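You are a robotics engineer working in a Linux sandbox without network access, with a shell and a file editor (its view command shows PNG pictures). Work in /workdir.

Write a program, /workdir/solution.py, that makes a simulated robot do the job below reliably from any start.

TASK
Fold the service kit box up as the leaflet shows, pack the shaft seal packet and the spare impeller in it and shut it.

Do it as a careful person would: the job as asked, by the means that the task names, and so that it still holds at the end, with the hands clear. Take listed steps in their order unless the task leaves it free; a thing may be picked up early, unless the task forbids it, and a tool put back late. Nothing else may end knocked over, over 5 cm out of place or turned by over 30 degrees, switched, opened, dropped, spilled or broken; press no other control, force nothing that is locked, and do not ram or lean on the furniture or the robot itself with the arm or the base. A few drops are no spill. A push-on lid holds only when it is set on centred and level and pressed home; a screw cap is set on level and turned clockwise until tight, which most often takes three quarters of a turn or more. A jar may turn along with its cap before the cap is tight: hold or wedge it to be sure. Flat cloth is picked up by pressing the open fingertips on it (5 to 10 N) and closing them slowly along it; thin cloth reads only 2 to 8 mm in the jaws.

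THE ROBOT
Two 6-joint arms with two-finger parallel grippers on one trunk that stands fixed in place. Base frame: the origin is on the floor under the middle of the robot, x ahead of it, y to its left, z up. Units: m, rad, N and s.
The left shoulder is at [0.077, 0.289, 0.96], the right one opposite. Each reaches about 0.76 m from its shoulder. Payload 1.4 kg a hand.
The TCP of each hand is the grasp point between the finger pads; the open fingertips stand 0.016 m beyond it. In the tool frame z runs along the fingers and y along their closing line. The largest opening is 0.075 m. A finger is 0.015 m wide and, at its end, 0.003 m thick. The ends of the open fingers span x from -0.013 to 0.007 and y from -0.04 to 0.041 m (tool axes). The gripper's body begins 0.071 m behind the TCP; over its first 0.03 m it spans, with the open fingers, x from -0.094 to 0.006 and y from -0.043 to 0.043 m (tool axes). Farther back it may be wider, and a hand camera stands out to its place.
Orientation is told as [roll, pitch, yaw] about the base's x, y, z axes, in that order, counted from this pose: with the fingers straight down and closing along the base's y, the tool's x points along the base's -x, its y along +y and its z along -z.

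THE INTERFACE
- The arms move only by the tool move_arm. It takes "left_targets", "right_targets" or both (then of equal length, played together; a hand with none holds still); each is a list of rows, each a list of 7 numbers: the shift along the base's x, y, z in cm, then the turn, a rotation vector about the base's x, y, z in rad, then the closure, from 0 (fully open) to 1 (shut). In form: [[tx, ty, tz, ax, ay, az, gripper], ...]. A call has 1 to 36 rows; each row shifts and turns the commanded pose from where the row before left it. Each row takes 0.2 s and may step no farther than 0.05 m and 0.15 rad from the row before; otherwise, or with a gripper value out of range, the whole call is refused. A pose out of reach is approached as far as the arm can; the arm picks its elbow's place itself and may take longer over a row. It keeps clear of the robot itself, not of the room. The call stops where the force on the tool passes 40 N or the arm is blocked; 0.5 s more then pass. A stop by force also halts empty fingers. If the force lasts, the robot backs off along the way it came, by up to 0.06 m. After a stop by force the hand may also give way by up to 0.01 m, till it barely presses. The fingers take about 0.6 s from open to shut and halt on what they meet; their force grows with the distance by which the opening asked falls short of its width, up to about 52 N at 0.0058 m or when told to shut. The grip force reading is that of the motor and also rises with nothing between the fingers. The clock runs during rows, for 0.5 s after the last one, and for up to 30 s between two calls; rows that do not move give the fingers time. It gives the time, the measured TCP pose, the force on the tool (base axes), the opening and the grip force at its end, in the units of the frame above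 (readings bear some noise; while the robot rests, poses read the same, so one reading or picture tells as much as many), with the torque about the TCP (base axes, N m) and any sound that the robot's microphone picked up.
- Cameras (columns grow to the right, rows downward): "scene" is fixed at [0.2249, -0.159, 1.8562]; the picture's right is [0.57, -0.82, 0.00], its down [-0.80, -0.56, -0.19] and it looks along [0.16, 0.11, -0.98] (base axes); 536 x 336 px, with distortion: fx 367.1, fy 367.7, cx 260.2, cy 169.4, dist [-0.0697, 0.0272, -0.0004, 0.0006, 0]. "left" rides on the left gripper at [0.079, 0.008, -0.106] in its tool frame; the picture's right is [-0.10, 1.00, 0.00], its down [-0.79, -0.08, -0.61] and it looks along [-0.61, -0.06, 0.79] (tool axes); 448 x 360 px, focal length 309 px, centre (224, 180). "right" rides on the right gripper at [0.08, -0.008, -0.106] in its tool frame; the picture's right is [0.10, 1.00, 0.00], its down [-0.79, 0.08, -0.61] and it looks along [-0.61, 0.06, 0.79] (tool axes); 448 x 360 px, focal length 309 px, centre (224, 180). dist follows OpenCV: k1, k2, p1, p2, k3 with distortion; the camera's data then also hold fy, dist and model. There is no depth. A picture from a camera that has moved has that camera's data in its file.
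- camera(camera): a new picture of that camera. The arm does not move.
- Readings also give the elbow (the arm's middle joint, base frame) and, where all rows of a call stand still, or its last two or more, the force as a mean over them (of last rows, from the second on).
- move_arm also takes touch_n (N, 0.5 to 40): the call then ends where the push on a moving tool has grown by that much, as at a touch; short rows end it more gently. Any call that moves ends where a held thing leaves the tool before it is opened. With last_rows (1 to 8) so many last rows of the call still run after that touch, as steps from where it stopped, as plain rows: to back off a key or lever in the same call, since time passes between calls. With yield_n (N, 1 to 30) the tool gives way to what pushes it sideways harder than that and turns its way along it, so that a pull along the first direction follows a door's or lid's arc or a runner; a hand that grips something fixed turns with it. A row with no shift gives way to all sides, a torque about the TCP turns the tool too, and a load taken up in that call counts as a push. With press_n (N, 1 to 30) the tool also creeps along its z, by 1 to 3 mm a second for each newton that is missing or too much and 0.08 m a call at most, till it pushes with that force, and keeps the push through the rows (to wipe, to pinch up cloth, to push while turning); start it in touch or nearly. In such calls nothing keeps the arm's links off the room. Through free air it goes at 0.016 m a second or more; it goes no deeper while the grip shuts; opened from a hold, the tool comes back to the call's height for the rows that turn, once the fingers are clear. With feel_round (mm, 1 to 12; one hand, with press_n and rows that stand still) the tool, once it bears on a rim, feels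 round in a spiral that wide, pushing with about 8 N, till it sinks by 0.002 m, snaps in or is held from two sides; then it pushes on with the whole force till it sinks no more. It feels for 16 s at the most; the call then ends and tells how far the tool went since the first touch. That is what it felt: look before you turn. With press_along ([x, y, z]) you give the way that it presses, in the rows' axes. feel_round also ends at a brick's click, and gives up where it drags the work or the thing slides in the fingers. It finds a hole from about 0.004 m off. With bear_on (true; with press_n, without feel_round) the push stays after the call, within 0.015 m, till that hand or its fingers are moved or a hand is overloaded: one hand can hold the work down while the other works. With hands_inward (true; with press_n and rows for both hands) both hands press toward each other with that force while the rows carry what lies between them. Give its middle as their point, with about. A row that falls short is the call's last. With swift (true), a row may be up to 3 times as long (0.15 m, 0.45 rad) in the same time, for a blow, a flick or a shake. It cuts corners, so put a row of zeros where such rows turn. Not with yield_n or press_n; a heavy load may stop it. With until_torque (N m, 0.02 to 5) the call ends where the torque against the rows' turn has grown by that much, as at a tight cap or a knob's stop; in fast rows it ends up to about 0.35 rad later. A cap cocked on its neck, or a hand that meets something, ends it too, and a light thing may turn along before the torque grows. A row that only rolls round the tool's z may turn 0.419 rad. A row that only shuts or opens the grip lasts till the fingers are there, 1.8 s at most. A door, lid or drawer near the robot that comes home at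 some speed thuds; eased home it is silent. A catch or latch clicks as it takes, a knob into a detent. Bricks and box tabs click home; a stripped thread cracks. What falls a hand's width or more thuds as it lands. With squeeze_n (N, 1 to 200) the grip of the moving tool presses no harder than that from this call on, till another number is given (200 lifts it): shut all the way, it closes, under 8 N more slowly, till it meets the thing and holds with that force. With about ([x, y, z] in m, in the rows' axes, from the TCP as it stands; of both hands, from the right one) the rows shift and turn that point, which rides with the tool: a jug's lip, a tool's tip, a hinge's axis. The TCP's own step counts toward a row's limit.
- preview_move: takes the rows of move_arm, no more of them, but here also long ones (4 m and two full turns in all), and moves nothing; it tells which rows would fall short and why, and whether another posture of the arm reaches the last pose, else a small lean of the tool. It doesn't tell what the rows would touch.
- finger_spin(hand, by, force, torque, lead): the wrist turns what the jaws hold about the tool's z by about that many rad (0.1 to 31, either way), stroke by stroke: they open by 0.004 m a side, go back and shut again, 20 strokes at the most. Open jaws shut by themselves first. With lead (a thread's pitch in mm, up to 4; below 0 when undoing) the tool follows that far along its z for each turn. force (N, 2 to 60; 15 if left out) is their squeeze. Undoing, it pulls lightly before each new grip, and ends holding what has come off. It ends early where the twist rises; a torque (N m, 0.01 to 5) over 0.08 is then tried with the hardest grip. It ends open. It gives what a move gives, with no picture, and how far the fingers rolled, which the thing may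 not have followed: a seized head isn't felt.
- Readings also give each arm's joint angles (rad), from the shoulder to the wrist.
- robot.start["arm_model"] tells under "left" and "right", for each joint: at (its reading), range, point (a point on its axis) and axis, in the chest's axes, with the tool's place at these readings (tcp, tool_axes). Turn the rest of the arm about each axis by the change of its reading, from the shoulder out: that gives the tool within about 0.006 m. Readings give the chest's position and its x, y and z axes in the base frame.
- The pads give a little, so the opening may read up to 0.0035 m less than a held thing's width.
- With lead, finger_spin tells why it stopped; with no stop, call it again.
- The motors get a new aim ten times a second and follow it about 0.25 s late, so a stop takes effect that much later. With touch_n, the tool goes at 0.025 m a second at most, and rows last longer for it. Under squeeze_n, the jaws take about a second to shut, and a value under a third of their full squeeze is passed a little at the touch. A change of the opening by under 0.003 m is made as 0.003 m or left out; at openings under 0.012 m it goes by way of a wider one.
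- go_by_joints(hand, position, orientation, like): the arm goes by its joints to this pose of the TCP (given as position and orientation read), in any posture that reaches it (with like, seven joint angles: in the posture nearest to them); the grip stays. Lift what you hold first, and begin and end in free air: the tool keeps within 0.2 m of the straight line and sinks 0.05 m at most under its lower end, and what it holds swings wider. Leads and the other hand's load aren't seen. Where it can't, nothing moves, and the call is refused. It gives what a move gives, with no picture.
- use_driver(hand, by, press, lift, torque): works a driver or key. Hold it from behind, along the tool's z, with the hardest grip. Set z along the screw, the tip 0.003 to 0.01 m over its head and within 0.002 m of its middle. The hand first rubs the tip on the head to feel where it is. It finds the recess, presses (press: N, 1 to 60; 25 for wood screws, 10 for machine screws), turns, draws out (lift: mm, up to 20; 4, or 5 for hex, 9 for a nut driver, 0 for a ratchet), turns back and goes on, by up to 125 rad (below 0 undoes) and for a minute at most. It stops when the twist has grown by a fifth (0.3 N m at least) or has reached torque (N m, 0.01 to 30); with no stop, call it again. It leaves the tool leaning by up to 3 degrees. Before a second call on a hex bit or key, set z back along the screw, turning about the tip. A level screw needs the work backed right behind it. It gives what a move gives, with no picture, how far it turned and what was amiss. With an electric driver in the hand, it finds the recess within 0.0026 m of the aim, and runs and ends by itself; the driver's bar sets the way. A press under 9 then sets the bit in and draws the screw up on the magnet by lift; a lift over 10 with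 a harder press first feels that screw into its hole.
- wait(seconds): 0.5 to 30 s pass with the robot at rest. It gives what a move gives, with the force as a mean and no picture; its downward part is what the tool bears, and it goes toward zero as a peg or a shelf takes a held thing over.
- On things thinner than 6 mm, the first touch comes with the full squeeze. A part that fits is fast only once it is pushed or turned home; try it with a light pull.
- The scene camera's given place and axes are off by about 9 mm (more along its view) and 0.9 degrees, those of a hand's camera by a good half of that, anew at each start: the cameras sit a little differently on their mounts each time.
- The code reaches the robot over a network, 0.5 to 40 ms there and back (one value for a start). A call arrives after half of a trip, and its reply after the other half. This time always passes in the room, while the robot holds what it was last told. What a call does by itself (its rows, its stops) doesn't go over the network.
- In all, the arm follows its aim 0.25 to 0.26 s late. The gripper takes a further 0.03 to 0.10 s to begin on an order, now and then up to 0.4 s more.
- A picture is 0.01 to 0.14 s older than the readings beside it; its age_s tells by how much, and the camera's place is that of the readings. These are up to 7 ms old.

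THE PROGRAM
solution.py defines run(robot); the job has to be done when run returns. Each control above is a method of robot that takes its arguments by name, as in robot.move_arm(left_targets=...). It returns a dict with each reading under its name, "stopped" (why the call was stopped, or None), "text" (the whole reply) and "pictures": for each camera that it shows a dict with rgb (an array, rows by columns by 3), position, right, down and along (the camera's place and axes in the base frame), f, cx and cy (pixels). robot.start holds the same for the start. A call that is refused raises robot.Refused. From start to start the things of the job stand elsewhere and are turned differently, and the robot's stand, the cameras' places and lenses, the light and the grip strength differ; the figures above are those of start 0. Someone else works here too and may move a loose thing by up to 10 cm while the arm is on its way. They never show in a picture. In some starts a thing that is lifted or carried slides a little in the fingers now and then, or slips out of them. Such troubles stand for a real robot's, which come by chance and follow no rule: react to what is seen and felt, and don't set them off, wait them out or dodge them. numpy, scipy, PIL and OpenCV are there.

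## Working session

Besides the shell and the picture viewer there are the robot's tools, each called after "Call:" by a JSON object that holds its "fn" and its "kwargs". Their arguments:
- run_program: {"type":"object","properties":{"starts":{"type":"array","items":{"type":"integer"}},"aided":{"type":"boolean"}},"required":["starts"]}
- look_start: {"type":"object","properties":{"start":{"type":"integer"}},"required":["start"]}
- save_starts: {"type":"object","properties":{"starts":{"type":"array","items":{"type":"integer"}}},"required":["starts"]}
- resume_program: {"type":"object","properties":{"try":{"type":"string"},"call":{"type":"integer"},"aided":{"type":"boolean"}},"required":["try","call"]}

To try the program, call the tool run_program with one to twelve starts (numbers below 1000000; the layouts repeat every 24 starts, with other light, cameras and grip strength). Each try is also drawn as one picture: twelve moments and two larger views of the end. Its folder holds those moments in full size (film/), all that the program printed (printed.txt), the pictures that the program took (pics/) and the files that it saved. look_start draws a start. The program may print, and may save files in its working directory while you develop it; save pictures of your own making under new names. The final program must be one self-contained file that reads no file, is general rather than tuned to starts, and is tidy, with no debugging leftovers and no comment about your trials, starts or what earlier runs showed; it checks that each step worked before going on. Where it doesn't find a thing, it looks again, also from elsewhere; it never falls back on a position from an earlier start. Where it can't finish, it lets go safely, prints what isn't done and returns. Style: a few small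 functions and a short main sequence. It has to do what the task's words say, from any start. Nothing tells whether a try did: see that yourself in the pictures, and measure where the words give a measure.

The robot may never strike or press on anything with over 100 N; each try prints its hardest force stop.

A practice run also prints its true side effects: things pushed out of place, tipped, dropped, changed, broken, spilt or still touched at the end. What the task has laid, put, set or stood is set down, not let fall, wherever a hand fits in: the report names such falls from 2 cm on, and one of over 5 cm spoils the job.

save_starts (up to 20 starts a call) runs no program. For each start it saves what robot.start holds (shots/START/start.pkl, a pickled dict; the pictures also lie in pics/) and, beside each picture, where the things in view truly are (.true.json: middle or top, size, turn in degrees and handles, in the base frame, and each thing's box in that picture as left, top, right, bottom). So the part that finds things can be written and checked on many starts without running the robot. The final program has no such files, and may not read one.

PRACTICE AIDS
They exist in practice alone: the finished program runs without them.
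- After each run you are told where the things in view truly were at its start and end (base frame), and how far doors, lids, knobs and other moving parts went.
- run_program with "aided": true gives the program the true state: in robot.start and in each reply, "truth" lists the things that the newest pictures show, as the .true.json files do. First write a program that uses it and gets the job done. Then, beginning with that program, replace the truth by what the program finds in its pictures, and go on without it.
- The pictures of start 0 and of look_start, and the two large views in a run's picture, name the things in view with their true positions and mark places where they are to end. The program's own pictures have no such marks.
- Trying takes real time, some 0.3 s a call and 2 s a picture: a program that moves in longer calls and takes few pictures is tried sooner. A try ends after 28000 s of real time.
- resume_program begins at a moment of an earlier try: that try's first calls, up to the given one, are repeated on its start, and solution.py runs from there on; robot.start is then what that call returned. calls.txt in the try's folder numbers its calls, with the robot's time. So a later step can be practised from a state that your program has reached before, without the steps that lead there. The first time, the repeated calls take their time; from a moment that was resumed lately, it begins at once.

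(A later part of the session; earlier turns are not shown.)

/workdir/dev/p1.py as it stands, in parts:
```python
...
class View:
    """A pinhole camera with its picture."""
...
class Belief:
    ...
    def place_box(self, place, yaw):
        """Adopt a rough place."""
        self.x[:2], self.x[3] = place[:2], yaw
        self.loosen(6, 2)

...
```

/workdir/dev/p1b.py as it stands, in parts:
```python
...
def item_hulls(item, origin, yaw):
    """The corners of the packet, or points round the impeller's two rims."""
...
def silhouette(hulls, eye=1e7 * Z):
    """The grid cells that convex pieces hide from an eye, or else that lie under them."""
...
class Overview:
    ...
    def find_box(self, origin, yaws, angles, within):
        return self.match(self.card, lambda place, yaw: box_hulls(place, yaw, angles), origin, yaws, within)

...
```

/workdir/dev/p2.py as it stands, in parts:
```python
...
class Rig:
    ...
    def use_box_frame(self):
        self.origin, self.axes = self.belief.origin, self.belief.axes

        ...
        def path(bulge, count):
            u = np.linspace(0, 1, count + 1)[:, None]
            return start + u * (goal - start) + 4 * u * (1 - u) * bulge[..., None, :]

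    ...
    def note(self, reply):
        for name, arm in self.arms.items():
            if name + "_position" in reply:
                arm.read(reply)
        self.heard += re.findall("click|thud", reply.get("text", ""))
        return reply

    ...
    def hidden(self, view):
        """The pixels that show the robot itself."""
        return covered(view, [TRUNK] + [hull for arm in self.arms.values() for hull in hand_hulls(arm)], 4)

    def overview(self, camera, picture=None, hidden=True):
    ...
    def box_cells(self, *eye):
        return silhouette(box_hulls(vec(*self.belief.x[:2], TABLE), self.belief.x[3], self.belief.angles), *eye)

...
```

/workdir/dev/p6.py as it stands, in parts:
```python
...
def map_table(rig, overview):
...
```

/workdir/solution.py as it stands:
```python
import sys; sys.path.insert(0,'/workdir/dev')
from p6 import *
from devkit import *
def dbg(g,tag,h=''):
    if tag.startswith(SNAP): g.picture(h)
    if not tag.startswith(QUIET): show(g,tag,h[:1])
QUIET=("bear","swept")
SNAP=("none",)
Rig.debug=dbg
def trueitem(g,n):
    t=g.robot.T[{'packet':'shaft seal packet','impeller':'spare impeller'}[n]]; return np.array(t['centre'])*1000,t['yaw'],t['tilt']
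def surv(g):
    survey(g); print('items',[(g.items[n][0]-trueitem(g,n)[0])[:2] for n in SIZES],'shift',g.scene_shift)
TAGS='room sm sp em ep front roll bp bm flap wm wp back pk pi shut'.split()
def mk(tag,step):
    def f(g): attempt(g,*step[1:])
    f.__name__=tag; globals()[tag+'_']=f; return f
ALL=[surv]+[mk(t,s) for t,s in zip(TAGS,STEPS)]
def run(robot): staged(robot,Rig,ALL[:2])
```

Call:
{"fn": "run_program", "kwargs": {"starts": [77,2,11,18,20,13], "aided": true}}

```text
start 77: the program ran to its end; ended at 80 s after 47 calls; force stops 0; side effects: none; picture: runs/112_start77/film.png
truly, at the start (base frame, m): service kit box middle [0.399, 0.084, 0.741], turned 22.0 degrees; shaft seal packet middle [0.713, 0.063, 0.749], turned -166.0 degrees; service kit box inside top [0.398, 0.086, 0.743], turned 22.0 degrees; spare impeller middle [0.543, -0.14, 0.748], turned 6.0 degrees; service kit box back wall middle [0.36, 0.18, 0.741], turned to -0.0 degrees (shut 90.0, open 0.0); service kit box lid middle [0.323, 0.271, 0.741], turned to 0.0 degrees (shut 90.0, open 0.0); service kit box left back ear middle [0.256, 0.137, 0.741], turned to 0.0 degrees (shut 90.0, open 0.0); service kit box left lid wing middle [0.227, 0.235, 0.741], turned to 0.0 degrees (shut 90.0, open 0.0); service kit box right back ear middle [0.465, 0.222, 0.741], turned to 0.0 degrees (shut 90.0, open 0.0); service kit box right lid wing middle [0.417, 0.312, 0.741], turned to 0.0 degrees (shut 90.0, open 0.0); service kit box left side middle [0.294, 0.042, 0.741], turned to -0.0 degrees (shut 90.0, open 0.0); service kit box lid flap middle [0.288, 0.357, 0.741], turned to 0.0 degrees (shut 90.0, open 0.0); service kit box right side middle [0.504, 0.127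, 0.741], turned to -0.0 degrees (shut 90.0, open 0.0); service kit box front wall middle [0.438, -0.011, 0.741], turned to -0.0 degrees (shut 90.0, open 0.0); service kit box left front ear middle [0.333, -0.053, 0.741], turned to -0.0 degrees (shut 90.0, open 0.0); leaflet middle [0.541, 0.438, 0.873], turned -33.0 degrees
truly, at the end (base frame, m): service kit box middle [0.399, 0.084, 0.741], turned 22.0 degrees; shaft seal packet middle [0.713, 0.063, 0.749], turned -166.0 degrees; service kit box inside top [0.398, 0.086, 0.743], turned 22.0 degrees; spare impeller middle [0.543, -0.14, 0.748], turned 6.0 degrees; service kit box lid flap middle [0.288, 0.357, 0.741], turned to 0.0 degrees (shut 90.0, open 0.0); service kit box lid middle [0.323, 0.271, 0.741], turned to 0.0 degrees (shut 90.0, open 0.0); service kit box right lid wing middle [0.417, 0.312, 0.741], turned to 0.0 degrees (shut 90.0, open 0.0); service kit box left lid wing middle [0.227, 0.235, 0.741], turned to 0.0 degrees (shut 90.0, open 0.0); service kit box back wall middle [0.36, 0.18, 0.741], turned to -0.0 degrees (shut 90.0, open 0.0); service kit box right back ear middle [0.465, 0.222, 0.741], turned to 0.0 degrees (shut 90.0, open 0.0); service kit box left back ear middle [0.256, 0.137, 0.741], turned to 0.0 degrees (shut 90.0, open 0.0); leaflet middle [0.541, 0.438, 0.873], turned -33.0 degrees; service kit box left front ear middle [0.333, -0.053, 0.741], turned to -0.0 degrees (shut 90.0, open 0.0); service kit box right side middle [0.504, 0.127, 0.741], turned to -0.0 degrees (shut 90.0, open 0.0); service kit box left side middle [0.294, 0.042, 0.741], turned to -0.0 degrees (shut 90.0, open 0.0); service kit box inner wall middle [0.46, -0.066, 0.741], turned to -0.0 degrees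 (shut 90.0, open 0.0)
truly, parts that move: service kit box back wall turns from 90 (shut) to 0 (open) degrees: -0 at the start, -0 to -0 on the way, -0 at the end; service kit box lid turns from 90 (shut) to 0 (open) degrees: 0 at the start, 0 to 0 on the way, 0 at the end; service kit box left back ear turns from 90 (shut) to 0 (open) degrees: 0 at the start, 0 to 0 on the way, 0 at the end; service kit box left lid wing turns from 90 (shut) to 0 (open) degrees: 0 at the start, 0 to 0 on the way, 0 at the end; service kit box right back ear turns from 90 (shut) to 0 (open) degrees: 0 at the start, 0 to 0 on the way, 0 at the end; service kit box right lid wing turns from 90 (shut) to 0 (open) degrees: 0 at the start, 0 to 0 on the way, 0 at the end; service kit box left side turns from 90 (shut) to 0 (open) degrees: -0 at the start, -0 to -0 on the way, -0 at the end; service kit box lid flap turns from 90 (shut) to 0 (open) degrees: 0 at the start, 0 to 0 on the way, 0 at the end

start 2: the program ran to its end; ended at 87 s after 50 calls; force stops 0; side effects: none; picture: runs/112_start2/film.png
truly, at the start (base frame, m): service kit box middle [0.512, 0.149, 0.741], turned 35.0 degrees; shaft seal packet middle [0.584, -0.113, 0.749], turned -133.0 degrees; service kit box inside top [0.511, 0.151, 0.743], turned 35.0 degrees; spare impeller middle [0.399, -0.137, 0.748], turned 58.0 degrees; service kit box lid flap middle [0.345, 0.392, 0.741], turned to 0.0 degrees (shut 90.0, open 0.0); service kit box right lid wing middle [0.48, 0.376, 0.741], turned to 0.0 degrees (shut 90.0, open 0.0); service kit box lid middle [0.398, 0.315, 0.741], turned to -0.0 degrees (shut 90.0, open 0.0); service kit box left lid wing middle [0.311, 0.26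, 0.741], turned to 0.0 degrees (shut 90.0, open 0.0); service kit box back wall middle [0.453, 0.235, 0.741], turned to -0.0 degrees (shut 90.0, open 0.0); service kit box right back ear middle [0.547, 0.298, 0.741], turned to 0.0 degrees (shut 90.0, open 0.0); service kit box left back ear middle [0.36, 0.17, 0.741], turned to 0.0 degrees (shut 90.0, open 0.0)
truly, at the end (base frame, m): service kit box middle [0.512, 0.149, 0.741], turned 35.0 degrees; shaft seal packet middle [0.523, -0.239, 0.749], turned -175.0 degrees; service kit box inside top [0.511, 0.151, 0.743], turned 35.0 degrees; spare impeller middle [0.405, -0.258, 0.748], turned 43.0 degrees; service kit box left lid wing middle [0.311, 0.26, 0.741], turned to 0.0 degrees (shut 90.0, open 0.0); service kit box lid middle [0.398, 0.315, 0.741], turned to -0.0 degrees (shut 90.0, open 0.0); service kit box left back ear middle [0.36, 0.17, 0.741], turned to 0.0 degrees (shut 90.0, open 0.0); service kit box back wall middle [0.453, 0.235, 0.741], turned to -0.0 degrees (shut 90.0, open 0.0); service kit box right lid wing middle [0.48, 0.376, 0.741], turned to 0.0 degrees (shut 90.0, open 0.0); service kit box right back ear middle [0.547, 0.298, 0.741], turned to 0.0 degrees (shut 90.0, open 0.0); service kit box left side middle [0.418, 0.085, 0.741], turned to -0.0 degrees (shut 90.0, open 0.0); service kit box right side middle [0.605, 0.214, 0.741], turned to -0.0 degrees (shut 90.0, open 0.0); service kit box left front ear middle [0.477, 0.001, 0.741], turned to -0.0 degrees (shut 90.0, open 0.0); service kit box front wall middle [0.57, 0.064, 0.741], turned to -0.0 degrees (shut 90.0, open 0.0)
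truly, parts that move: service kit box lid flap turns from 90 (shut) to 0 (open) degrees: 0 at the start, 0 to 0 on the way, 0 at the end; service kit box right lid wing turns from 90 (shut) to 0 (open) degrees: 0 at the start, 0 to 0 on the way, 0 at the end; service kit box lid turns from 90 (shut) to 0 (open) degrees: -0 at the start, -0 to -0 on the way, -0 at the end; service kit box left lid wing turns from 90 (shut) to 0 (open) degrees: 0 at the start, 0 to 0 on the way, 0 at the end; service kit box back wall turns from 90 (shut) to 0 (open) degrees: -0 at the start, -0 to -0 on the way, -0 at the end; service kit box right back ear turns from 90 (shut) to 0 (open) degrees: 0 at the start, 0 to 0 on the way, 0 at the end; service kit box left back ear turns from 90 (shut) to 0 (open) degrees: 0 at the start, 0 to 0 on the way, 0 at the end; service kit box left side turns from 90 (shut) to 0 (open) degrees: -0 at the start, -0 to -0 on the way, -0 at the end

start 11: the program ran to its end; ended at 103 s after 57 calls; force stops 0; side effects: none; picture: runs/112_start11/film.png
truly, at the start (base frame, m): service kit box middle [0.321, 0.095, 0.741], turned 35.0 degrees; shaft seal packet middle [0.615, -0.089, 0.749], turned -44.0 degrees; service kit box inside top [0.32, 0.096, 0.743], turned 35.0 degrees; spare impeller middle [0.589, -0.188, 0.748], turned -150.0 degrees; service kit box back wall middle [0.262, 0.179, 0.741], turned to -0.0 degrees (shut 90.0, open 0.0); service kit box right back ear middle [0.354, 0.244, 0.741], turned to 0.0 degrees (shut 90.0, open 0.0); service kit box right side middle [0.414, 0.16, 0.741], turned to -0.0 degrees (shut 90.0, open 0.0); service kit box left back ear middle [0.17, 0.113, 0.741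], turned to 0.0 degrees (shut 90.0, open 0.0); service kit box left side middle [0.229, 0.029, 0.741], turned to -0.0 degrees (shut 90.0, open 0.0); service kit box lid middle [0.205, 0.259, 0.741], turned to 0.0 degrees (shut 90.0, open 0.0); service kit box front wall middle [0.381, 0.01, 0.741], turned to -0.0 degrees (shut 90.0, open 0.0); service kit box right lid wing middle [0.287, 0.321, 0.741], turned to 0.0 degrees (shut 90.0, open 0.0); service kit box right front ear middle [0.472, 0.076, 0.741], turned to -0.0 degrees (shut 90.0, open 0.0); service kit box left lid wing middle [0.12, 0.203, 0.741], turned to 0.0 degrees (shut 90.0, open 0.0); service kit box wall top middle [0.398, -0.014, 0.741], turned to -0.0 degrees (shut 90.0, open 0.0); service kit box left front ear middle [0.288, -0.054, 0.741], turned to -0.0 degrees (shut 90.0, open 0.0)
truly, at the end (base frame, m): service kit box middle [0.321, 0.095, 0.741], turned 35.0 degrees; shaft seal packet middle [0.564, -0.294, 0.749], turned 7.0 degrees; service kit box inside top [0.32, 0.096, 0.743], turned 35.0 degrees; spare impeller middle [0.596, -0.194, 0.748], turned -150.0 degrees; service kit box right lid wing middle [0.287, 0.321, 0.741], turned to 0.0 degrees (shut 90.0, open 0.0); service kit box right back ear middle [0.354, 0.244, 0.741], turned to 0.0 degrees (shut 90.0, open 0.0); service kit box lid middle [0.205, 0.259, 0.741], turned to 0.0 degrees (shut 90.0, open 0.0); service kit box back wall middle [0.262, 0.179, 0.741], turned to -0.0 degrees (shut 90.0, open 0.0); service kit box lid flap middle [0.151, 0.336, 0.741], turned to 0.0 degrees (shut 90.0, open 0.0); service kit box right side middle [0.414, 0.16, 0.741], turned to -0.0 degrees (shut 90.0, open 0.0); leaflet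 middle [0.592, 0.266, 0.873], turned -40.0 degrees; service kit box left lid wing middle [0.12, 0.203, 0.741], turned to 0.0 degrees (shut 90.0, open 0.0); service kit box left back ear middle [0.17, 0.113, 0.741], turned to 0.0 degrees (shut 90.0, open 0.0); service kit box left front ear middle [0.288, -0.054, 0.741], turned to -0.0 degrees (shut 90.0, open 0.0); service kit box right front ear middle [0.472, 0.076, 0.741], turned to -0.0 degrees (shut 90.0, open 0.0); service kit box left side middle [0.229, 0.029, 0.741], turned to -0.0 degrees (shut 90.0, open 0.0)
truly, parts that move: service kit box back wall turns from 90 (shut) to 0 (open) degrees: -0 at the start, -0 to -0 on the way, -0 at the end; service kit box right back ear turns from 90 (shut) to 0 (open) degrees: 0 at the start, 0 to 0 on the way, 0 at the end; service kit box right side turns from 90 (shut) to 0 (open) degrees: -0 at the start, -0 to -0 on the way, -0 at the end; service kit box left back ear turns from 90 (shut) to 0 (open) degrees: 0 at the start, 0 to 0 on the way, 0 at the end; service kit box left side turns from 90 (shut) to 0 (open) degrees: -0 at the start, -0 to -0 on the way, -0 at the end; service kit box lid turns from 90 (shut) to 0 (open) degrees: 0 at the start, 0 to 0 on the way, 0 at the end; service kit box front wall turns from 90 (shut) to 0 (open) degrees: -0 at the start, -0 to -0 on the way, -0 at the end; service kit box right lid wing turns from 90 (shut) to 0 (open) degrees: 0 at the start, 0 to 0 on the way, 0 at the end

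start 18: the program ran to its end; ended at 168 s after 77 calls; force stops 0; side effects: none; picture: runs/112_start18/film.png
truly, at the start (base frame, m): service kit box middle [0.305, 0.233, 0.741], turned 27.0 degrees; shaft seal packet middle [0.545, 0.174, 0.749], turned -173.0 degrees; service kit box inside top [0.304, 0.234, 0.743], turned 27.0 degrees; spare impeller middle [0.567, -0.144, 0.748], turned 110.0 degrees; service kit box right side middle [0.405, 0.285, 0.741], turned to -0.0 degrees (shut 90.0, open 0.0); service kit box right back ear middle [0.358, 0.376, 0.741], turned to 0.0 degrees (shut 90.0, open 0.0); service kit box back wall middle [0.257, 0.324, 0.741], turned to -0.0 degrees (shut 90.0, open 0.0); service kit box right front ear middle [0.452, 0.194, 0.741], turned to -0.0 degrees (shut 90.0, open 0.0); service kit box front wall middle [0.352, 0.141, 0.741], turned to -0.0 degrees (shut 90.0, open 0.0); service kit box right lid wing middle [0.301, 0.461, 0.741], turned to 0.0 degrees (shut 90.0, open 0.0); service kit box lid middle [0.212, 0.411, 0.741], turned to 0.0 degrees (shut 90.0, open 0.0); leaflet middle [0.445, 0.536, 0.873], turned -51.0 degrees; service kit box wall top middle [0.366, 0.114, 0.741], turned to -0.0 degrees (shut 90.0, open 0.0); service kit box left side middle [0.204, 0.18, 0.741], turned to -0.0 degrees (shut 90.0, open 0.0); service kit box left back ear middle [0.157, 0.272, 0.741], turned to 0.0 degrees (shut 90.0, open 0.0); service kit box inner wall middle [0.38, 0.088, 0.741], turned to -0.0 degrees (shut 90.0, open 0.0)
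truly, at the end (base frame, m): service kit box middle [0.305, 0.233, 0.741], turned 27.0 degrees; shaft seal packet middle [0.589, -0.245, 0.749], turned 179.0 degrees; service kit box inside top [0.304, 0.234, 0.743], turned 27.0 degrees; spare impeller middle [0.599, -0.142, 0.748], turned 127.0 degrees; service kit box back wall middle [0.257, 0.324, 0.741], turned to -0.0 degrees (shut 90.0, open 0.0); service kit box right back ear middle [0.358, 0.376, 0.741], turned to 0.0 degrees (shut 90.0, open 0.0); service kit box right side middle [0.405, 0.285, 0.741], turned to -0.0 degrees (shut 90.0, open 0.0); service kit box lid middle [0.212, 0.411, 0.741], turned to 0.0 degrees (shut 90.0, open 0.0); service kit box right lid wing middle [0.301, 0.461, 0.741], turned to 0.0 degrees (shut 90.0, open 0.0); service kit box left back ear middle [0.157, 0.272, 0.741], turned to 0.0 degrees (shut 90.0, open 0.0); service kit box left side middle [0.204, 0.18, 0.741], turned to -0.0 degrees (shut 90.0, open 0.0); leaflet middle [0.445, 0.536, 0.873], turned -51.0 degrees; service kit box front wall middle [0.352, 0.141, 0.741], turned to -0.0 degrees (shut 90.0, open 0.0); service kit box right front ear middle [0.452, 0.194, 0.741], turned to -0.0 degrees (shut 90.0, open 0.0); service kit box lid flap middle [0.169, 0.494, 0.741], turned to 0.0 degrees (shut 90.0, open 0.0); service kit box wall top middle [0.366, 0.114, 0.741], turned to -0.0 degrees (shut 90.0, open 0.0)
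truly, parts that move: service kit box right side turns from 90 (shut) to 0 (open) degrees: -0 at the start, -0 to -0 on the way, -0 at the end; service kit box right back ear turns from 90 (shut) to 0 (open) degrees: 0 at the start, 0 to 0 on the way, 0 at the end; service kit box back wall turns from 90 (shut) to 0 (open) degrees: -0 at the start, -0 to -0 on the way, -0 at the end; service kit box right front ear turns from 90 (shut) to 0 (open) degrees: -0 at the start, -0 to -0 on the way, -0 at the end; service kit box front wall turns from 90 (shut) to 0 (open) degrees: -0 at the start, -0 to -0 on the way, -0 at the end; service kit box right lid wing turns from 90 (shut) to 0 (open) degrees: 0 at the start, 0 to 0 on the way, 0 at the end; service kit box lid turns from 90 (shut) to 0 (open) degrees: 0 at the start, 0 to 0 on the way, 0 at the end; service kit box wall top turns from 90 (shut) to 0 (open) degrees: -0 at the start, -0 to -0 on the way, -0 at the end

start 20: the program ran to its end; ended at 24 s after 14 calls; force stops 0; side effects: none; picture: runs/112_start20/film.png
truly, at the start (base frame, m): service kit box middle [0.52, 0.179, 0.741], turned 33.0 degrees; shaft seal packet middle [0.563, -0.173, 0.749], turned 131.0 degrees; service kit box inside top [0.519, 0.18, 0.743], turned 33.0 degrees; spare impeller middle [0.408, -0.087, 0.748], turned 178.0 degrees; service kit box left back ear middle [0.369, 0.202, 0.741], turned to 0.0 degrees (shut 90.0, open 0.0); service kit box left lid wing middle [0.322, 0.293, 0.741], turned to 0.0 degrees (shut 90.0, open 0.0); service kit box left side middle [0.426, 0.116, 0.741], turned to -0.0 degrees (shut 90.0, open 0.0); service kit box back wall middle [0.463, 0.265,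 0.741], turned to -0.0 degrees (shut 90.0, open 0.0); service kit box lid middle [0.41, 0.347, 0.741], turned to -0.0 degrees (shut 90.0, open 0.0); service kit box left front ear middle [0.482, 0.031, 0.741], turned to -0.0 degrees (shut 90.0, open 0.0); service kit box lid flap middle [0.358, 0.425, 0.741], turned to 0.0 degrees (shut 90.0, open 0.0); service kit box right lid wing middle [0.493, 0.406, 0.741], turned to 0.0 degrees (shut 90.0, open 0.0); service kit box front wall middle [0.577, 0.092, 0.741], turned to -0.0 degrees (shut 90.0, open 0.0); service kit box right back ear middle [0.558, 0.326, 0.741], turned to 0.0 degrees (shut 90.0, open 0.0); service kit box wall top middle [0.593, 0.067, 0.741], turned to -0.0 degrees (shut 90.0, open 0.0); service kit box right side middle [0.615, 0.241, 0.741], turned to -0.0 degrees (shut 90.0, open 0.0)
truly, at the end (base frame, m): service kit box middle [0.52, 0.179, 0.741], turned 33.0 degrees; shaft seal packet middle [0.563, -0.173, 0.749], turned 131.0 degrees; service kit box inside top [0.519, 0.18, 0.743], turned 33.0 degrees; spare impeller middle [0.408, -0.087, 0.748], turned 178.0 degrees; service kit box left lid wing middle [0.322, 0.293, 0.741], turned to 0.0 degrees (shut 90.0, open 0.0); service kit box lid flap middle [0.358, 0.425, 0.741], turned to 0.0 degrees (shut 90.0, open 0.0); service kit box lid middle [0.41, 0.347, 0.741], turned to -0.0 degrees (shut 90.0, open 0.0); service kit box left back ear middle [0.369, 0.202, 0.741], turned to 0.0 degrees (shut 90.0, open 0.0); service kit box back wall middle [0.463, 0.265, 0.741], turned to -0.0 degrees (shut 90.0, open 0.0); service kit box right lid wing middle [0.493, 0.406, 0.741], turned to 0.0 degrees (shut 90.0, open 0.0); service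 kit box left side middle [0.426, 0.116, 0.741], turned to -0.0 degrees (shut 90.0, open 0.0); service kit box right back ear middle [0.558, 0.326, 0.741], turned to 0.0 degrees (shut 90.0, open 0.0); service kit box right side middle [0.615, 0.241, 0.741], turned to -0.0 degrees (shut 90.0, open 0.0); service kit box left front ear middle [0.482, 0.031, 0.741], turned to -0.0 degrees (shut 90.0, open 0.0); service kit box front wall middle [0.577, 0.092, 0.741], turned to -0.0 degrees (shut 90.0, open 0.0); service kit box wall top middle [0.593, 0.067, 0.741], turned to -0.0 degrees (shut 90.0, open 0.0)
truly, parts that move: service kit box left back ear turns from 90 (shut) to 0 (open) degrees: 0 at the start, 0 to 0 on the way, 0 at the end; service kit box left lid wing turns from 90 (shut) to 0 (open) degrees: 0 at the start, 0 to 0 on the way, 0 at the end; service kit box left side turns from 90 (shut) to 0 (open) degrees: -0 at the start, -0 to -0 on the way, -0 at the end; service kit box back wall turns from 90 (shut) to 0 (open) degrees: -0 at the start, -0 to -0 on the way, -0 at the end; service kit box lid turns from 90 (shut) to 0 (open) degrees: -0 at the start, -0 to -0 on the way, -0 at the end; service kit box left front ear turns from 90 (shut) to 0 (open) degrees: -0 at the start, -0 to -0 on the way, -0 at the end; service kit box lid flap turns from 90 (shut) to 0 (open) degrees: 0 at the start, 0 to 0 on the way, 0 at the end; service kit box right lid wing turns from 90 (shut) to 0 (open) degrees: 0 at the start, 0 to 0 on the way, 0 at the end
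/workdir/dev/p2.py:215: RuntimeWarning: Mean of empty slice.
  chosen = [np.linalg.norm(wrists - wrists.mean(0), axis=1).argmin()]
  ret = um.true_divide(

start 13: the program ran to its end; ended at 69 s after 46 calls; force stops 0; side effects: none; picture: runs/112_start13/film.png
truly, at the start (base frame, m): service kit box middle [0.437, 0.047, 0.741], turned 68.0 degrees; shaft seal packet middle [0.704, -0.027, 0.749], turned 18.0 degrees; service kit box inside top [0.435, 0.048, 0.743], turned 68.0 degrees; spare impeller middle [0.544, -0.149, 0.748], turned -125.0 degrees; service kit box left side middle [0.394, -0.057, 0.741], turned to -0.0 degrees (shut 90.0, open 0.0); leaflet middle [0.483, 0.451, 0.873], turned -26.0 degrees; service kit box left front ear middle [0.489, -0.096, 0.741], turned to -0.0 degrees (shut 90.0, open 0.0); service kit box left back ear middle [0.299, -0.018, 0.741], turned to 0.0 degrees (shut 90.0, open 0.0); service kit box left lid wing middle [0.209, 0.031, 0.741], turned to 0.0 degrees (shut 90.0, open 0.0); service kit box right lid wing middle [0.287, 0.22, 0.741], turned to 0.0 degrees (shut 90.0, open 0.0); service kit box front wall middle [0.532, 0.008, 0.741], turned to -0.0 degrees (shut 90.0, open 0.0); service kit box back wall middle [0.341, 0.087, 0.741], turned to -0.0 degrees (shut 90.0, open 0.0); service kit box wall top middle [0.56, -0.003, 0.741], turned to -0.0 degrees (shut 90.0, open 0.0); service kit box inner wall middle [0.587, -0.015, 0.741], turned to -0.0 degrees (shut 90.0, open 0.0); service kit box right back ear middle [0.385, 0.191, 0.741], turned to 0.0 degrees (shut 90.0, open 0.0); service kit box lid middle [0.251, 0.124, 0.741], turned to 0.0 degrees (shut 90.0, open 0.0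)
truly, at the end (base frame, m): service kit box middle [0.437, 0.047, 0.741], turned 68.0 degrees; shaft seal packet middle [0.704, -0.027, 0.749], turned 18.0 degrees; service kit box inside top [0.435, 0.048, 0.743], turned 68.0 degrees; spare impeller middle [0.538, -0.231, 0.748], turned -125.0 degrees; service kit box right lid wing middle [0.287, 0.22, 0.741], turned to 0.0 degrees (shut 90.0, open 0.0); leaflet middle [0.483, 0.451, 0.873], turned -26.0 degrees; service kit box right back ear middle [0.385, 0.191, 0.741], turned to 0.0 degrees (shut 90.0, open 0.0); service kit box lid middle [0.251, 0.124, 0.741], turned to 0.0 degrees (shut 90.0, open 0.0); service kit box lid flap middle [0.164, 0.159, 0.741], turned to 0.0 degrees (shut 90.0, open 0.0); service kit box back wall middle [0.341, 0.087, 0.741], turned to -0.0 degrees (shut 90.0, open 0.0); service kit box right side middle [0.48, 0.152, 0.741], turned to -0.0 degrees (shut 90.0, open 0.0); service kit box left side middle [0.394, -0.057, 0.741], turned to -0.0 degrees (shut 90.0, open 0.0); service kit box left front ear middle [0.489, -0.096, 0.741], turned to -0.0 degrees (shut 90.0, open 0.0); service kit box left back ear middle [0.299, -0.018, 0.741], turned to 0.0 degrees (shut 90.0, open 0.0); service kit box left lid wing middle [0.209, 0.031, 0.741], turned to 0.0 degrees (shut 90.0, open 0.0); service kit box right front ear middle [0.575, 0.113, 0.741], turned to -0.0 degrees (shut 90.0, open 0.0)
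truly, parts that move: service kit box left side turns from 90 (shut) to 0 (open) degrees: -0 at the start, -0 to -0 on the way, -0 at the end; service kit box left front ear turns from 90 (shut) to 0 (open) degrees: -0 at the start, -0 to -0 on the way, -0 at the end; service kit box left back ear turns from 90 (shut) to 0 (open) degrees: 0 at the start, 0 to 0 on the way, 0 at the end; service kit box left lid wing turns from 90 (shut) to 0 (open) degrees: 0 at the start, 0 to 0 on the way, 0 at the end; service kit box right lid wing turns from 90 (shut) to 0 (open) degrees: 0 at the start, 0 to 0 on the way, 0 at the end; service kit box front wall turns from 90 (shut) to 0 (open) degrees: -0 at the start, -0 to -0 on the way, -0 at the end; service kit box back wall turns from 90 (shut) to 0 (open) degrees: -0 at the start, -0 to -0 on the way, -0 at the end; service kit box wall top turns from 90 (shut) to 0 (open) degrees: -0 at the start, -0 to -0 on the way, -0 at the end
```

```bash
cd /workdir; for d in runs/112*; do echo "$d $(date -r $d/solution.py +%T) $(date -r $d/log.txt +%T)"; grep -v "^  \|^Trace" $d/log.txt | sed 's/| est.*//' | cut -c1-130; done
```

```text
runs/112_start11 11:47:50 11:50:20
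calibrate left 77 [ -6.9   0.  110. ] [0.95, 0.81, 0.9, 0.87, 0.9] True
calibrate right 44 [ -6.9   0.  110. ] [0.81, 0.82, 0.82, 0.85, 0.91] True
see packet scene [591.7 -87.9] 136 0.95
see impeller scene [ 565.1 -189.2] 0 0.91
items [array([-23.3,   1.1]), array([-23.9,  -1.2])] shift [-9.6 16.5 -0. ]
31 == surv box[321  95 741] 35 t0 
see packet scene [591.7 -87.8] 136 0.94
carry packet right -0.78 [ 117.4 -328.2    4.2] [ 1.1 -7.  -7.1] [ -18.4 -459.4    4.2] [-6.1  3.5 -7.1]
draw packet right 0.6 [-48.3  13.1   0. ]
see packet right [594.  -73.6] 132 0.84
35 drawn r:77,-298,13 P1,-0,-5 w74.7 g0
see packet scene [ 546.1 -101.8] 136 0.93
carry packet right 0.98 [  71.9 -307.5    2.1] [ 0.5 -3.4 -9.4] [ -22.3 -457.1    2.1] [-8.1  4.7 -3.4]
see packet right [551.6 -89.1] 136 0.86
carry packet right 0.94 [  84.  -301.4    2.5] [ 0.7 -4.2 -9.1] [ -21.6 -457.5    2.5] [-7.8  4.5 -4.2]
40 down r:81,-301,-1 P1,-0,-2 w75.0 g0
41 gripped r:81,-303,-1 P1,0,-0 w49.3 g15
42 carried r:-23,-457,23 P-0,0,2 w49.0 g16
43 set r:-29,-453,-3 P1,-1,-3 w49.0 g16
44 left r:-19,-455,82 P0,-1,-0 w66.0 g0
see impeller scene [ 565.  -189.4] 0 0.93
carry impeller right 0.94 [  35.6 -387.4    1.6] [ 2.2 -1.3 -9.7] [  53.2 -388.9    1.6] [-8.4  4.8 -2.6]
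see impeller right [ 570.  -176.1] 0 0.75
carry impeller right 0.94 [  47.5 -379.7    1.6] [ 2.2 -1.3 -9.7] [  53.2 -388.9    1.6] [-8.4  4.8 -2.6]
see impeller right [ 569.7 -174. ] 0 0.76
carry impeller right 0.94 [  48.6 -377.9    1.6] [ 2.2 -1.3 -9.7] [  53.2 -388.9    1.6] [-8.4  4.8 -2.6]
51 down r:45,-375,-4 P0,-0,-2 w75.0 g0
52 gripped r:45,-375,-3 P0,-0,-0 w53.3 g16
53 carried r:54,-387,26 P1,-1,-2 w53.3 g16
54 set r:46,-386,-5 P1,-1,-3 w53.3 g16
55 left r:52,-389,80 P-0,0,1 w66.3 g0
57 == room box[321  95 741] 35 t0 
runs/112_start13 11:48:33 11:50:10
calibrate left 51 [ -6.9   0.  110. ] [0.98, 0.95, 0.9, 0.88, 0.8] True
calibrate right 37 [ -6.9  40.  110. ] [0.98, 0.98, 0.91, 0.7, 0.89] True
see packet scene [710.9 -30.7] 20 0.98
see impeller scene [ 546.5 -151.6] 0 1.0
items [array([ 6.9, -3.7]), array([ 2.5, -2.6])] shift [ 5.3 -5.9 -0. ]
31 == surv box[437  47 741] 68 t0 
see packet scene [710.8 -30.7] 20 0.98
see impeller scene [ 546.6 -151.4] 0 1.0
carry impeller right 1.16 [-140.  -174.1    1. ] [ 1.2 -1.2 -9.8] [-224.3 -203.2    1. ] [-4.9  8.5 -1.7]
see impeller right [ 570.4 -172.1] 0 0.79
carry impeller right 1.12 [-149.5 -204.8    1.6] [ 1.3 -2.2 -9.7] [-223.9 -203.7    1.6] [-4.8  8.4 -2.6]
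see impeller right [ 610.2 -198.6] 0 0.82
carry impeller right 1.04 [-157.5 -253.1    2.5] [ 2.1 -3.7 -9.1] [-223.3 -205.     2.5] [-4.5  7.8 -4.2]
see impeller right [ 610.3 -199.2] 0 0.75
carry impeller right 1.04 [-158.  -253.4    2.5] [ 2.1 -3.7 -9.1] [-223.3 -205.     2.5] [-4.5  7.8 -4.2]
40 down r:-161,-249,-1 P1,-1,-2 w74.9 g0
41 gripped r:-158,-253,0 P0,-0,-0 w53.6 g19
42 carried r:-224,-200,21 P-0,-0,2 w53.6 g19
43 set r:-226,-197,0 P1,-2,-5 w53.6 g19
44 left r:-223,-205,81 P-0,-0,1 w66.5 g0
46 == room box[437  47 741] 68 t0 
runs/112_start18 11:47:50 11:52:14
calibrate left 87 [ -6.9   0.  110. ] [0.95, 0.92, 0.91, 0.83, 0.77] True
calibrate right 35 [  -6.9 -160.   110. ] [0.92, 0.99, 0.91, 0.98, 0.94] True
see packet scene [548.7 177.2] 8 0.99
see impeller scene [ 566.1 -152.1] 0 0.99
items [array([3.7, 3.2]), array([-0.9, -8.1])] shift [-22.2  -3.8  -0. ]
31 == surv box[305 233 741] 27 t0 
see packet scene [548.7 177.2] 8 0.99
carry packet right -4.97 [ 195.8 -169.1    4.2] [ 6.6 -2.5 -7.1] [  41.  -561.1    4.2] [-6.1  3.5 -7.1]
draw packet left 0.6 [-2.1 50.   0. ]
see packet left [546.  178.6] 4 0.74
35 drawn l:185,-118,19 P-2,3,-1 w74.9 g0
see packet scene [524.6 216.5] 8 0.99
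carry packet right -7.14 [ 193.4 -123.1    4.2] [ 6.6 -2.5 -7.1] [  41.  -561.1    4.2] [-6.1  3.5 -7.1]
draw packet left 0.59 [ 7.6 49.4  0. ]
see packet left [513.2 222. ] 0 0.81
40 drawn l:188,-64,19 P-0,0,-4 w74.9 g0
see packet scene [512.7 259.8] 4 0.99
carry packet left -10.66 [203.4 -79.8   4.2] [ 6.4 -2.9 -7.1] [  20.8 -554.2    4.2] [-3.5  6.1 -7.1]
draw packet right -0.99 [ -22.2 -168.5    0. ]
see packet right [510.  259.7] 0 0.83
45 drawn r:173,-243,16 P-1,-1,-4 w74.5 g0
see packet scene [568.2 101.7] 12 0.99
carry packet right -1.07 [ 176.9 -244.3    4.2] [ 6.8 -2.  -7.1] [  41.  -561.1    4.2] [-6.1  3.5 -7.1]
draw packet left 0.6 [-32.2  38.2   0. ]
see packet left [558.8 107.9] 8 0.91
50 drawn l:134,-196,19 P-0,0,-4 w74.5 g0
see packet scene [524.5 123.6] 4 0.99
52 SETBACK the packet could not be moved l:45,84,196 P0,0,-2 w74.9 g0
again [302.1 235.5 740. ] 26.547387219713233 0.97
see packet scene [524.5 123.5] 4 0.99
carry packet right -0.78 [ 147.7 -204.7    3.9] [ 5.8 -2.7 -7.7] [  40.  -560.6    3.9] [-6.6  3.8 -6.4]
draw packet right 0.6 [-93.8 -90.    0. ]
see packet right [520.  125.4] 8 0.86
57 drawn r:47,-286,17 P-2,-1,-2 w74.9 g0
see packet scene [480.3   3.3] 8 0.98
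carry packet right 0.83 [  48.4 -287.6    2.1] [ 3.2 -1.2 -9.4] [  37.1 -558.9    2.1] [-8.1  4.7 -3.4]
see packet right [482.    7.7] 8 0.86
carry packet right 0.83 [  52.  -284.6    2.1] [ 3.2 -1.2 -9.4] [  37.1 -558.9    2.1] [-8.1  4.7 -3.4]
62 down r:47,-284,1 P1,-0,-3 w74.9 g0
63 gripped r:52,-285,1 P0,0,-1 w49.1 g16
64 carried r:35,-558,25 P-0,0,1 w49.1 g16
65 set r:32,-558,-2 P0,-0,-2 w49.1 g17
66 left r:36,-557,78 P-1,-0,2 w65.9 g0
see impeller scene [ 566.  -152.2] 0 0.98
carry impeller right 0.79 [  50.2 -465.1    2.5] [ 4.1 -1.1 -9.1] [  85.9 -469.8    2.5] [-9.1  0.  -4.2]
see impeller right [ 564.5 -140.1] 0 0.77
carry impeller right 0.79 [  54.6 -453.7    2.5] [ 4.1 -1.1 -9.1] [  85.9 -469.8    2.5] [-9.1  0.  -4.2]
71 down r:50,-452,0 P1,-0,-2 w74.9 g0
72 gripped r:54,-454,0 P0,0,-0 w53.0 g16
73 carried r:79,-468,20 P-0,-0,2 w53.0 g16
74 set r:79,-468,-0 P2,-0,-4 w53.0 g16
75 left r:86,-469,78 P-1,0,2 w65.9 g0
77 == room box[305 233 741] 27 t0 
runs/112_start2 11:48:31 11:50:29
calibrate left 42 [ -6.9   0.  110. ] [0.98, 0.97, 0.89, 0.94, 0.97] True
calibrate right 2 [-18.8   0.  110. ] [0.97, 0.88, 0.98, 0.92, 0.93] True
see packet scene [ 574.3 -112.5] 44 0.98
see impeller scene [ 390.3 -133.3] 0 1.0
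items [array([-9.7,  0.5]), array([-8.7,  3.7])] shift [-7.  -1.1  0. ]
31 == surv box[512 149 741] 35 t0 
see packet scene [ 574.2 -112.5] 44 0.98
carry packet right 1.06 [ -81.9 -254.8    2.1] [ 3.4  0.6 -9.4] [-198.6 -331.7    2.1] [-8.1  4.7 -3.4]
see packet right [ 574.3 -110.7] 44 0.83
carry packet right 1.06 [ -80.9 -253.4    2.1] [ 3.4  0.6 -9.4] [-198.6 -331.7    2.1] [-8.1  4.7 -3.4]
35 down r:-85,-252,1 P1,-0,-2 w74.9 g0
36 gripped r:-82,-253,1 P0,0,-0 w49.0 g17
37 carried r:-200,-331,24 P0,-0,-0 w49.0 g17
38 set r:-203,-330,0 P1,-0,-3 w49.0 g17
39 left r:-198,-332,80 P0,-0,1 w66.1 g0
see impeller scene [ 390.4 -133.3] 0 1.0
carry impeller right 1.15 [-247.1 -169.4    1. ] [ 1.7 -0.  -9.8] [-310.3 -280.3    1. ] [-8.5  4.9 -1.7]
see impeller right [ 390.7 -140.8] 0 0.78
carry impeller right 1.15 [-251.1 -176.1    1. ] [ 1.7 -0.4 -9.8] [-310.3 -280.3    1. ] [-8.5  4.9 -1.7]
44 down r:-254,-176,0 P0,0,-2 w74.9 g0
45 gripped r:-254,-177,1 P0,0,-1 w53.2 g18
46 carried r:-312,-280,23 P0,-0,1 w53.2 g18
47 set r:-316,-278,0 P1,-0,-4 w53.2 g17
48 left r:-310,-279,81 P-0,-0,0 w66.1 g0
50 == room box[512 149 741] 35 t0 
runs/112_start20 11:47:48 11:48:21
calibrate left 46 [ -6.9  40.  110. ] [0.97, 0.96, 0.87, 0.93, 0.9] True
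ValueError: attempt to get argmin of an empty sequence

14 failed l:-98,254,188 P0,-0,-2 w74.9 g0 r:-448,-305,189 P0,-0,-1 w74.9 g0 box[520 179 741] 33 t0 
runs/112_start77 11:47:48 11:49:41
calibrate left 62 [ -6.9   0.  110. ] [0.97, 0.92, 0.94, 0.6, 0.76] True
calibrate right 40 [ -6.9 -40.  110. ] [0.97, 0.88, 0.94, 0.87, 0.72] True
see packet scene [202.4 382.6] 80 0.27
see packet right [   4. -596.] 0 0.0
see packet right [   4. -596.] 0 0.0
see packet left [   4. -596.] 0 0.0
see packet right [   4. -596.] 0 0.0
see packet right [   4. -596.] 0 0.0
see packet left [   4. -596.] 0 0.0
p1.Stuck: the packet is not to be seen

47 failed l:10,264,193 P1,-0,-4 w75.0 g0 r:-248,-343,192 P0,-0,-2 w75.0 g0 box[399  84 741] 22 t0 
```

```bash
cd /workdir; cat > dev/t22.py <<'E'
import sys,pickle,json,glob; sys.path.insert(0,'/workdir/dev')
from p6 import *
class R: pass
k=77
r=R(); r.start=pickle.load(open(f'shots/{k}/start.pkl','rb')); g=Rig(r)
c=vec(399,84,740)
o=g.overview('scene',r.start['pictures']['scene'])
pl,yaw,ag=o.find_box(c,22+np.arange(-4,5,2),g.belief.angles,80)
g.belief.place_box(c,22); g.scene_shift=c-pl; g.use_box_frame()
map_table(g,g.overview('scene',r.start['pictures']['scene']))
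im=np.zeros(g.table.shape+(3,),np.uint8); im[g.table]=160; im[g.leaflet]=(150,220,250); im[g.box_cells()]=(30,55,85)
im[silhouette(item_hulls('packet',vec(713,63,740),14))]=(200,80,0)
im=cv2.resize(im[::-1,::-1].copy(),(475,360))
P=sorted(glob.glob('runs/112_start77/pics/*.png'))
a=[cv2.imread(p) for p in P if 'scene' in p][-1]; h=[cv2.imread(p)[::-1,::-1] for p in P if 'scene' not in p][-5:-3]
cv2.imwrite('dev/out/m.png',np.hstack([im,np.pad(a,((0,24),(0,0),(0,0)))]+h))
E
python3 dev/t22.py
```

```text
(no output)
```

View /workdir/dev/out/m.png

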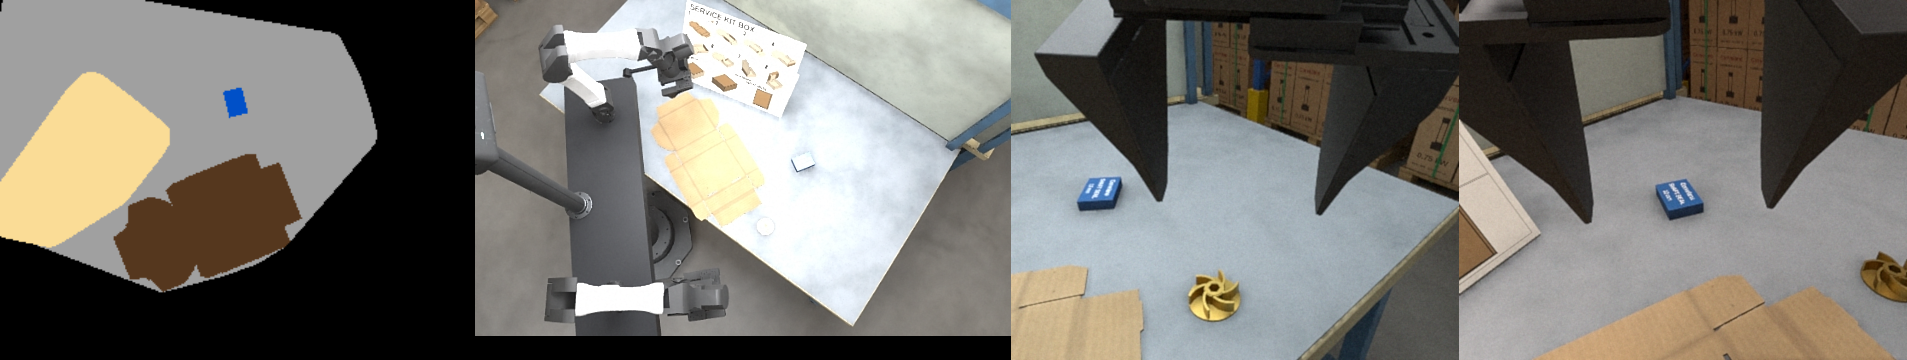

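```bash
cd /workdir; cat > dev/t22.py <<'E'
import sys,pickle,json,glob; sys.path.insert(0,'/workdir/dev')
from p6 import *
class R: pass
k=77
r=R(); r.start=pickle.load(open(f'shots/{k}/start.pkl','rb')); g=Rig(r)
P=pickle.load(open('runs/112_start77/pics.pkl','rb'))
before=r.start['pictures']['scene']; hidden=g.hidden(View(before)); g.note(P[0]['r']); picture=P[0]['pic']
picture = dict(picture, rgb=np.where(hidden[..., None], picture["rgb"], before["rgb"]))
c=vec(399,84,740)
o=g.overview('scene',picture,hidden)
pl,yaw,ag=o.find_box(c,22+np.arange(-4,5,2),g.belief.angles,80)
g.belief.place_box(c,22); g.use_box_frame(); map_table(g,o);  g.scene_shift=c-pl
def draw(o):
    im=np.zeros(g.table.shape+(3,),np.uint8); im[g.table]=160; im[g.leaflet]=(150,220,250); im[g.box_cells()]=(30,55,85)
    im[silhouette(item_hulls('packet',vec(713,63,740),14))]=(200,80,0)
    w=np.clip(128+o.warmth*400,0,255).astype(np.uint8)*o.seen
    return np.vstack([im[::-1,::-1],np.dstack([w]*3)[::-1,::-1]])
ims=[draw(o)]
o=g.overview('scene',picture,hidden); map_table(g,o); ims.append(draw(o))
for p in P[-7:-4]:
    g.note(p['r']); o=g.overview(p['cam'],p['pic']); ims.append(draw(o))
cv2.imwrite('dev/out/m.png',np.hstack(ims))
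E
python3 dev/t22.py
```

```text
(no output)
```

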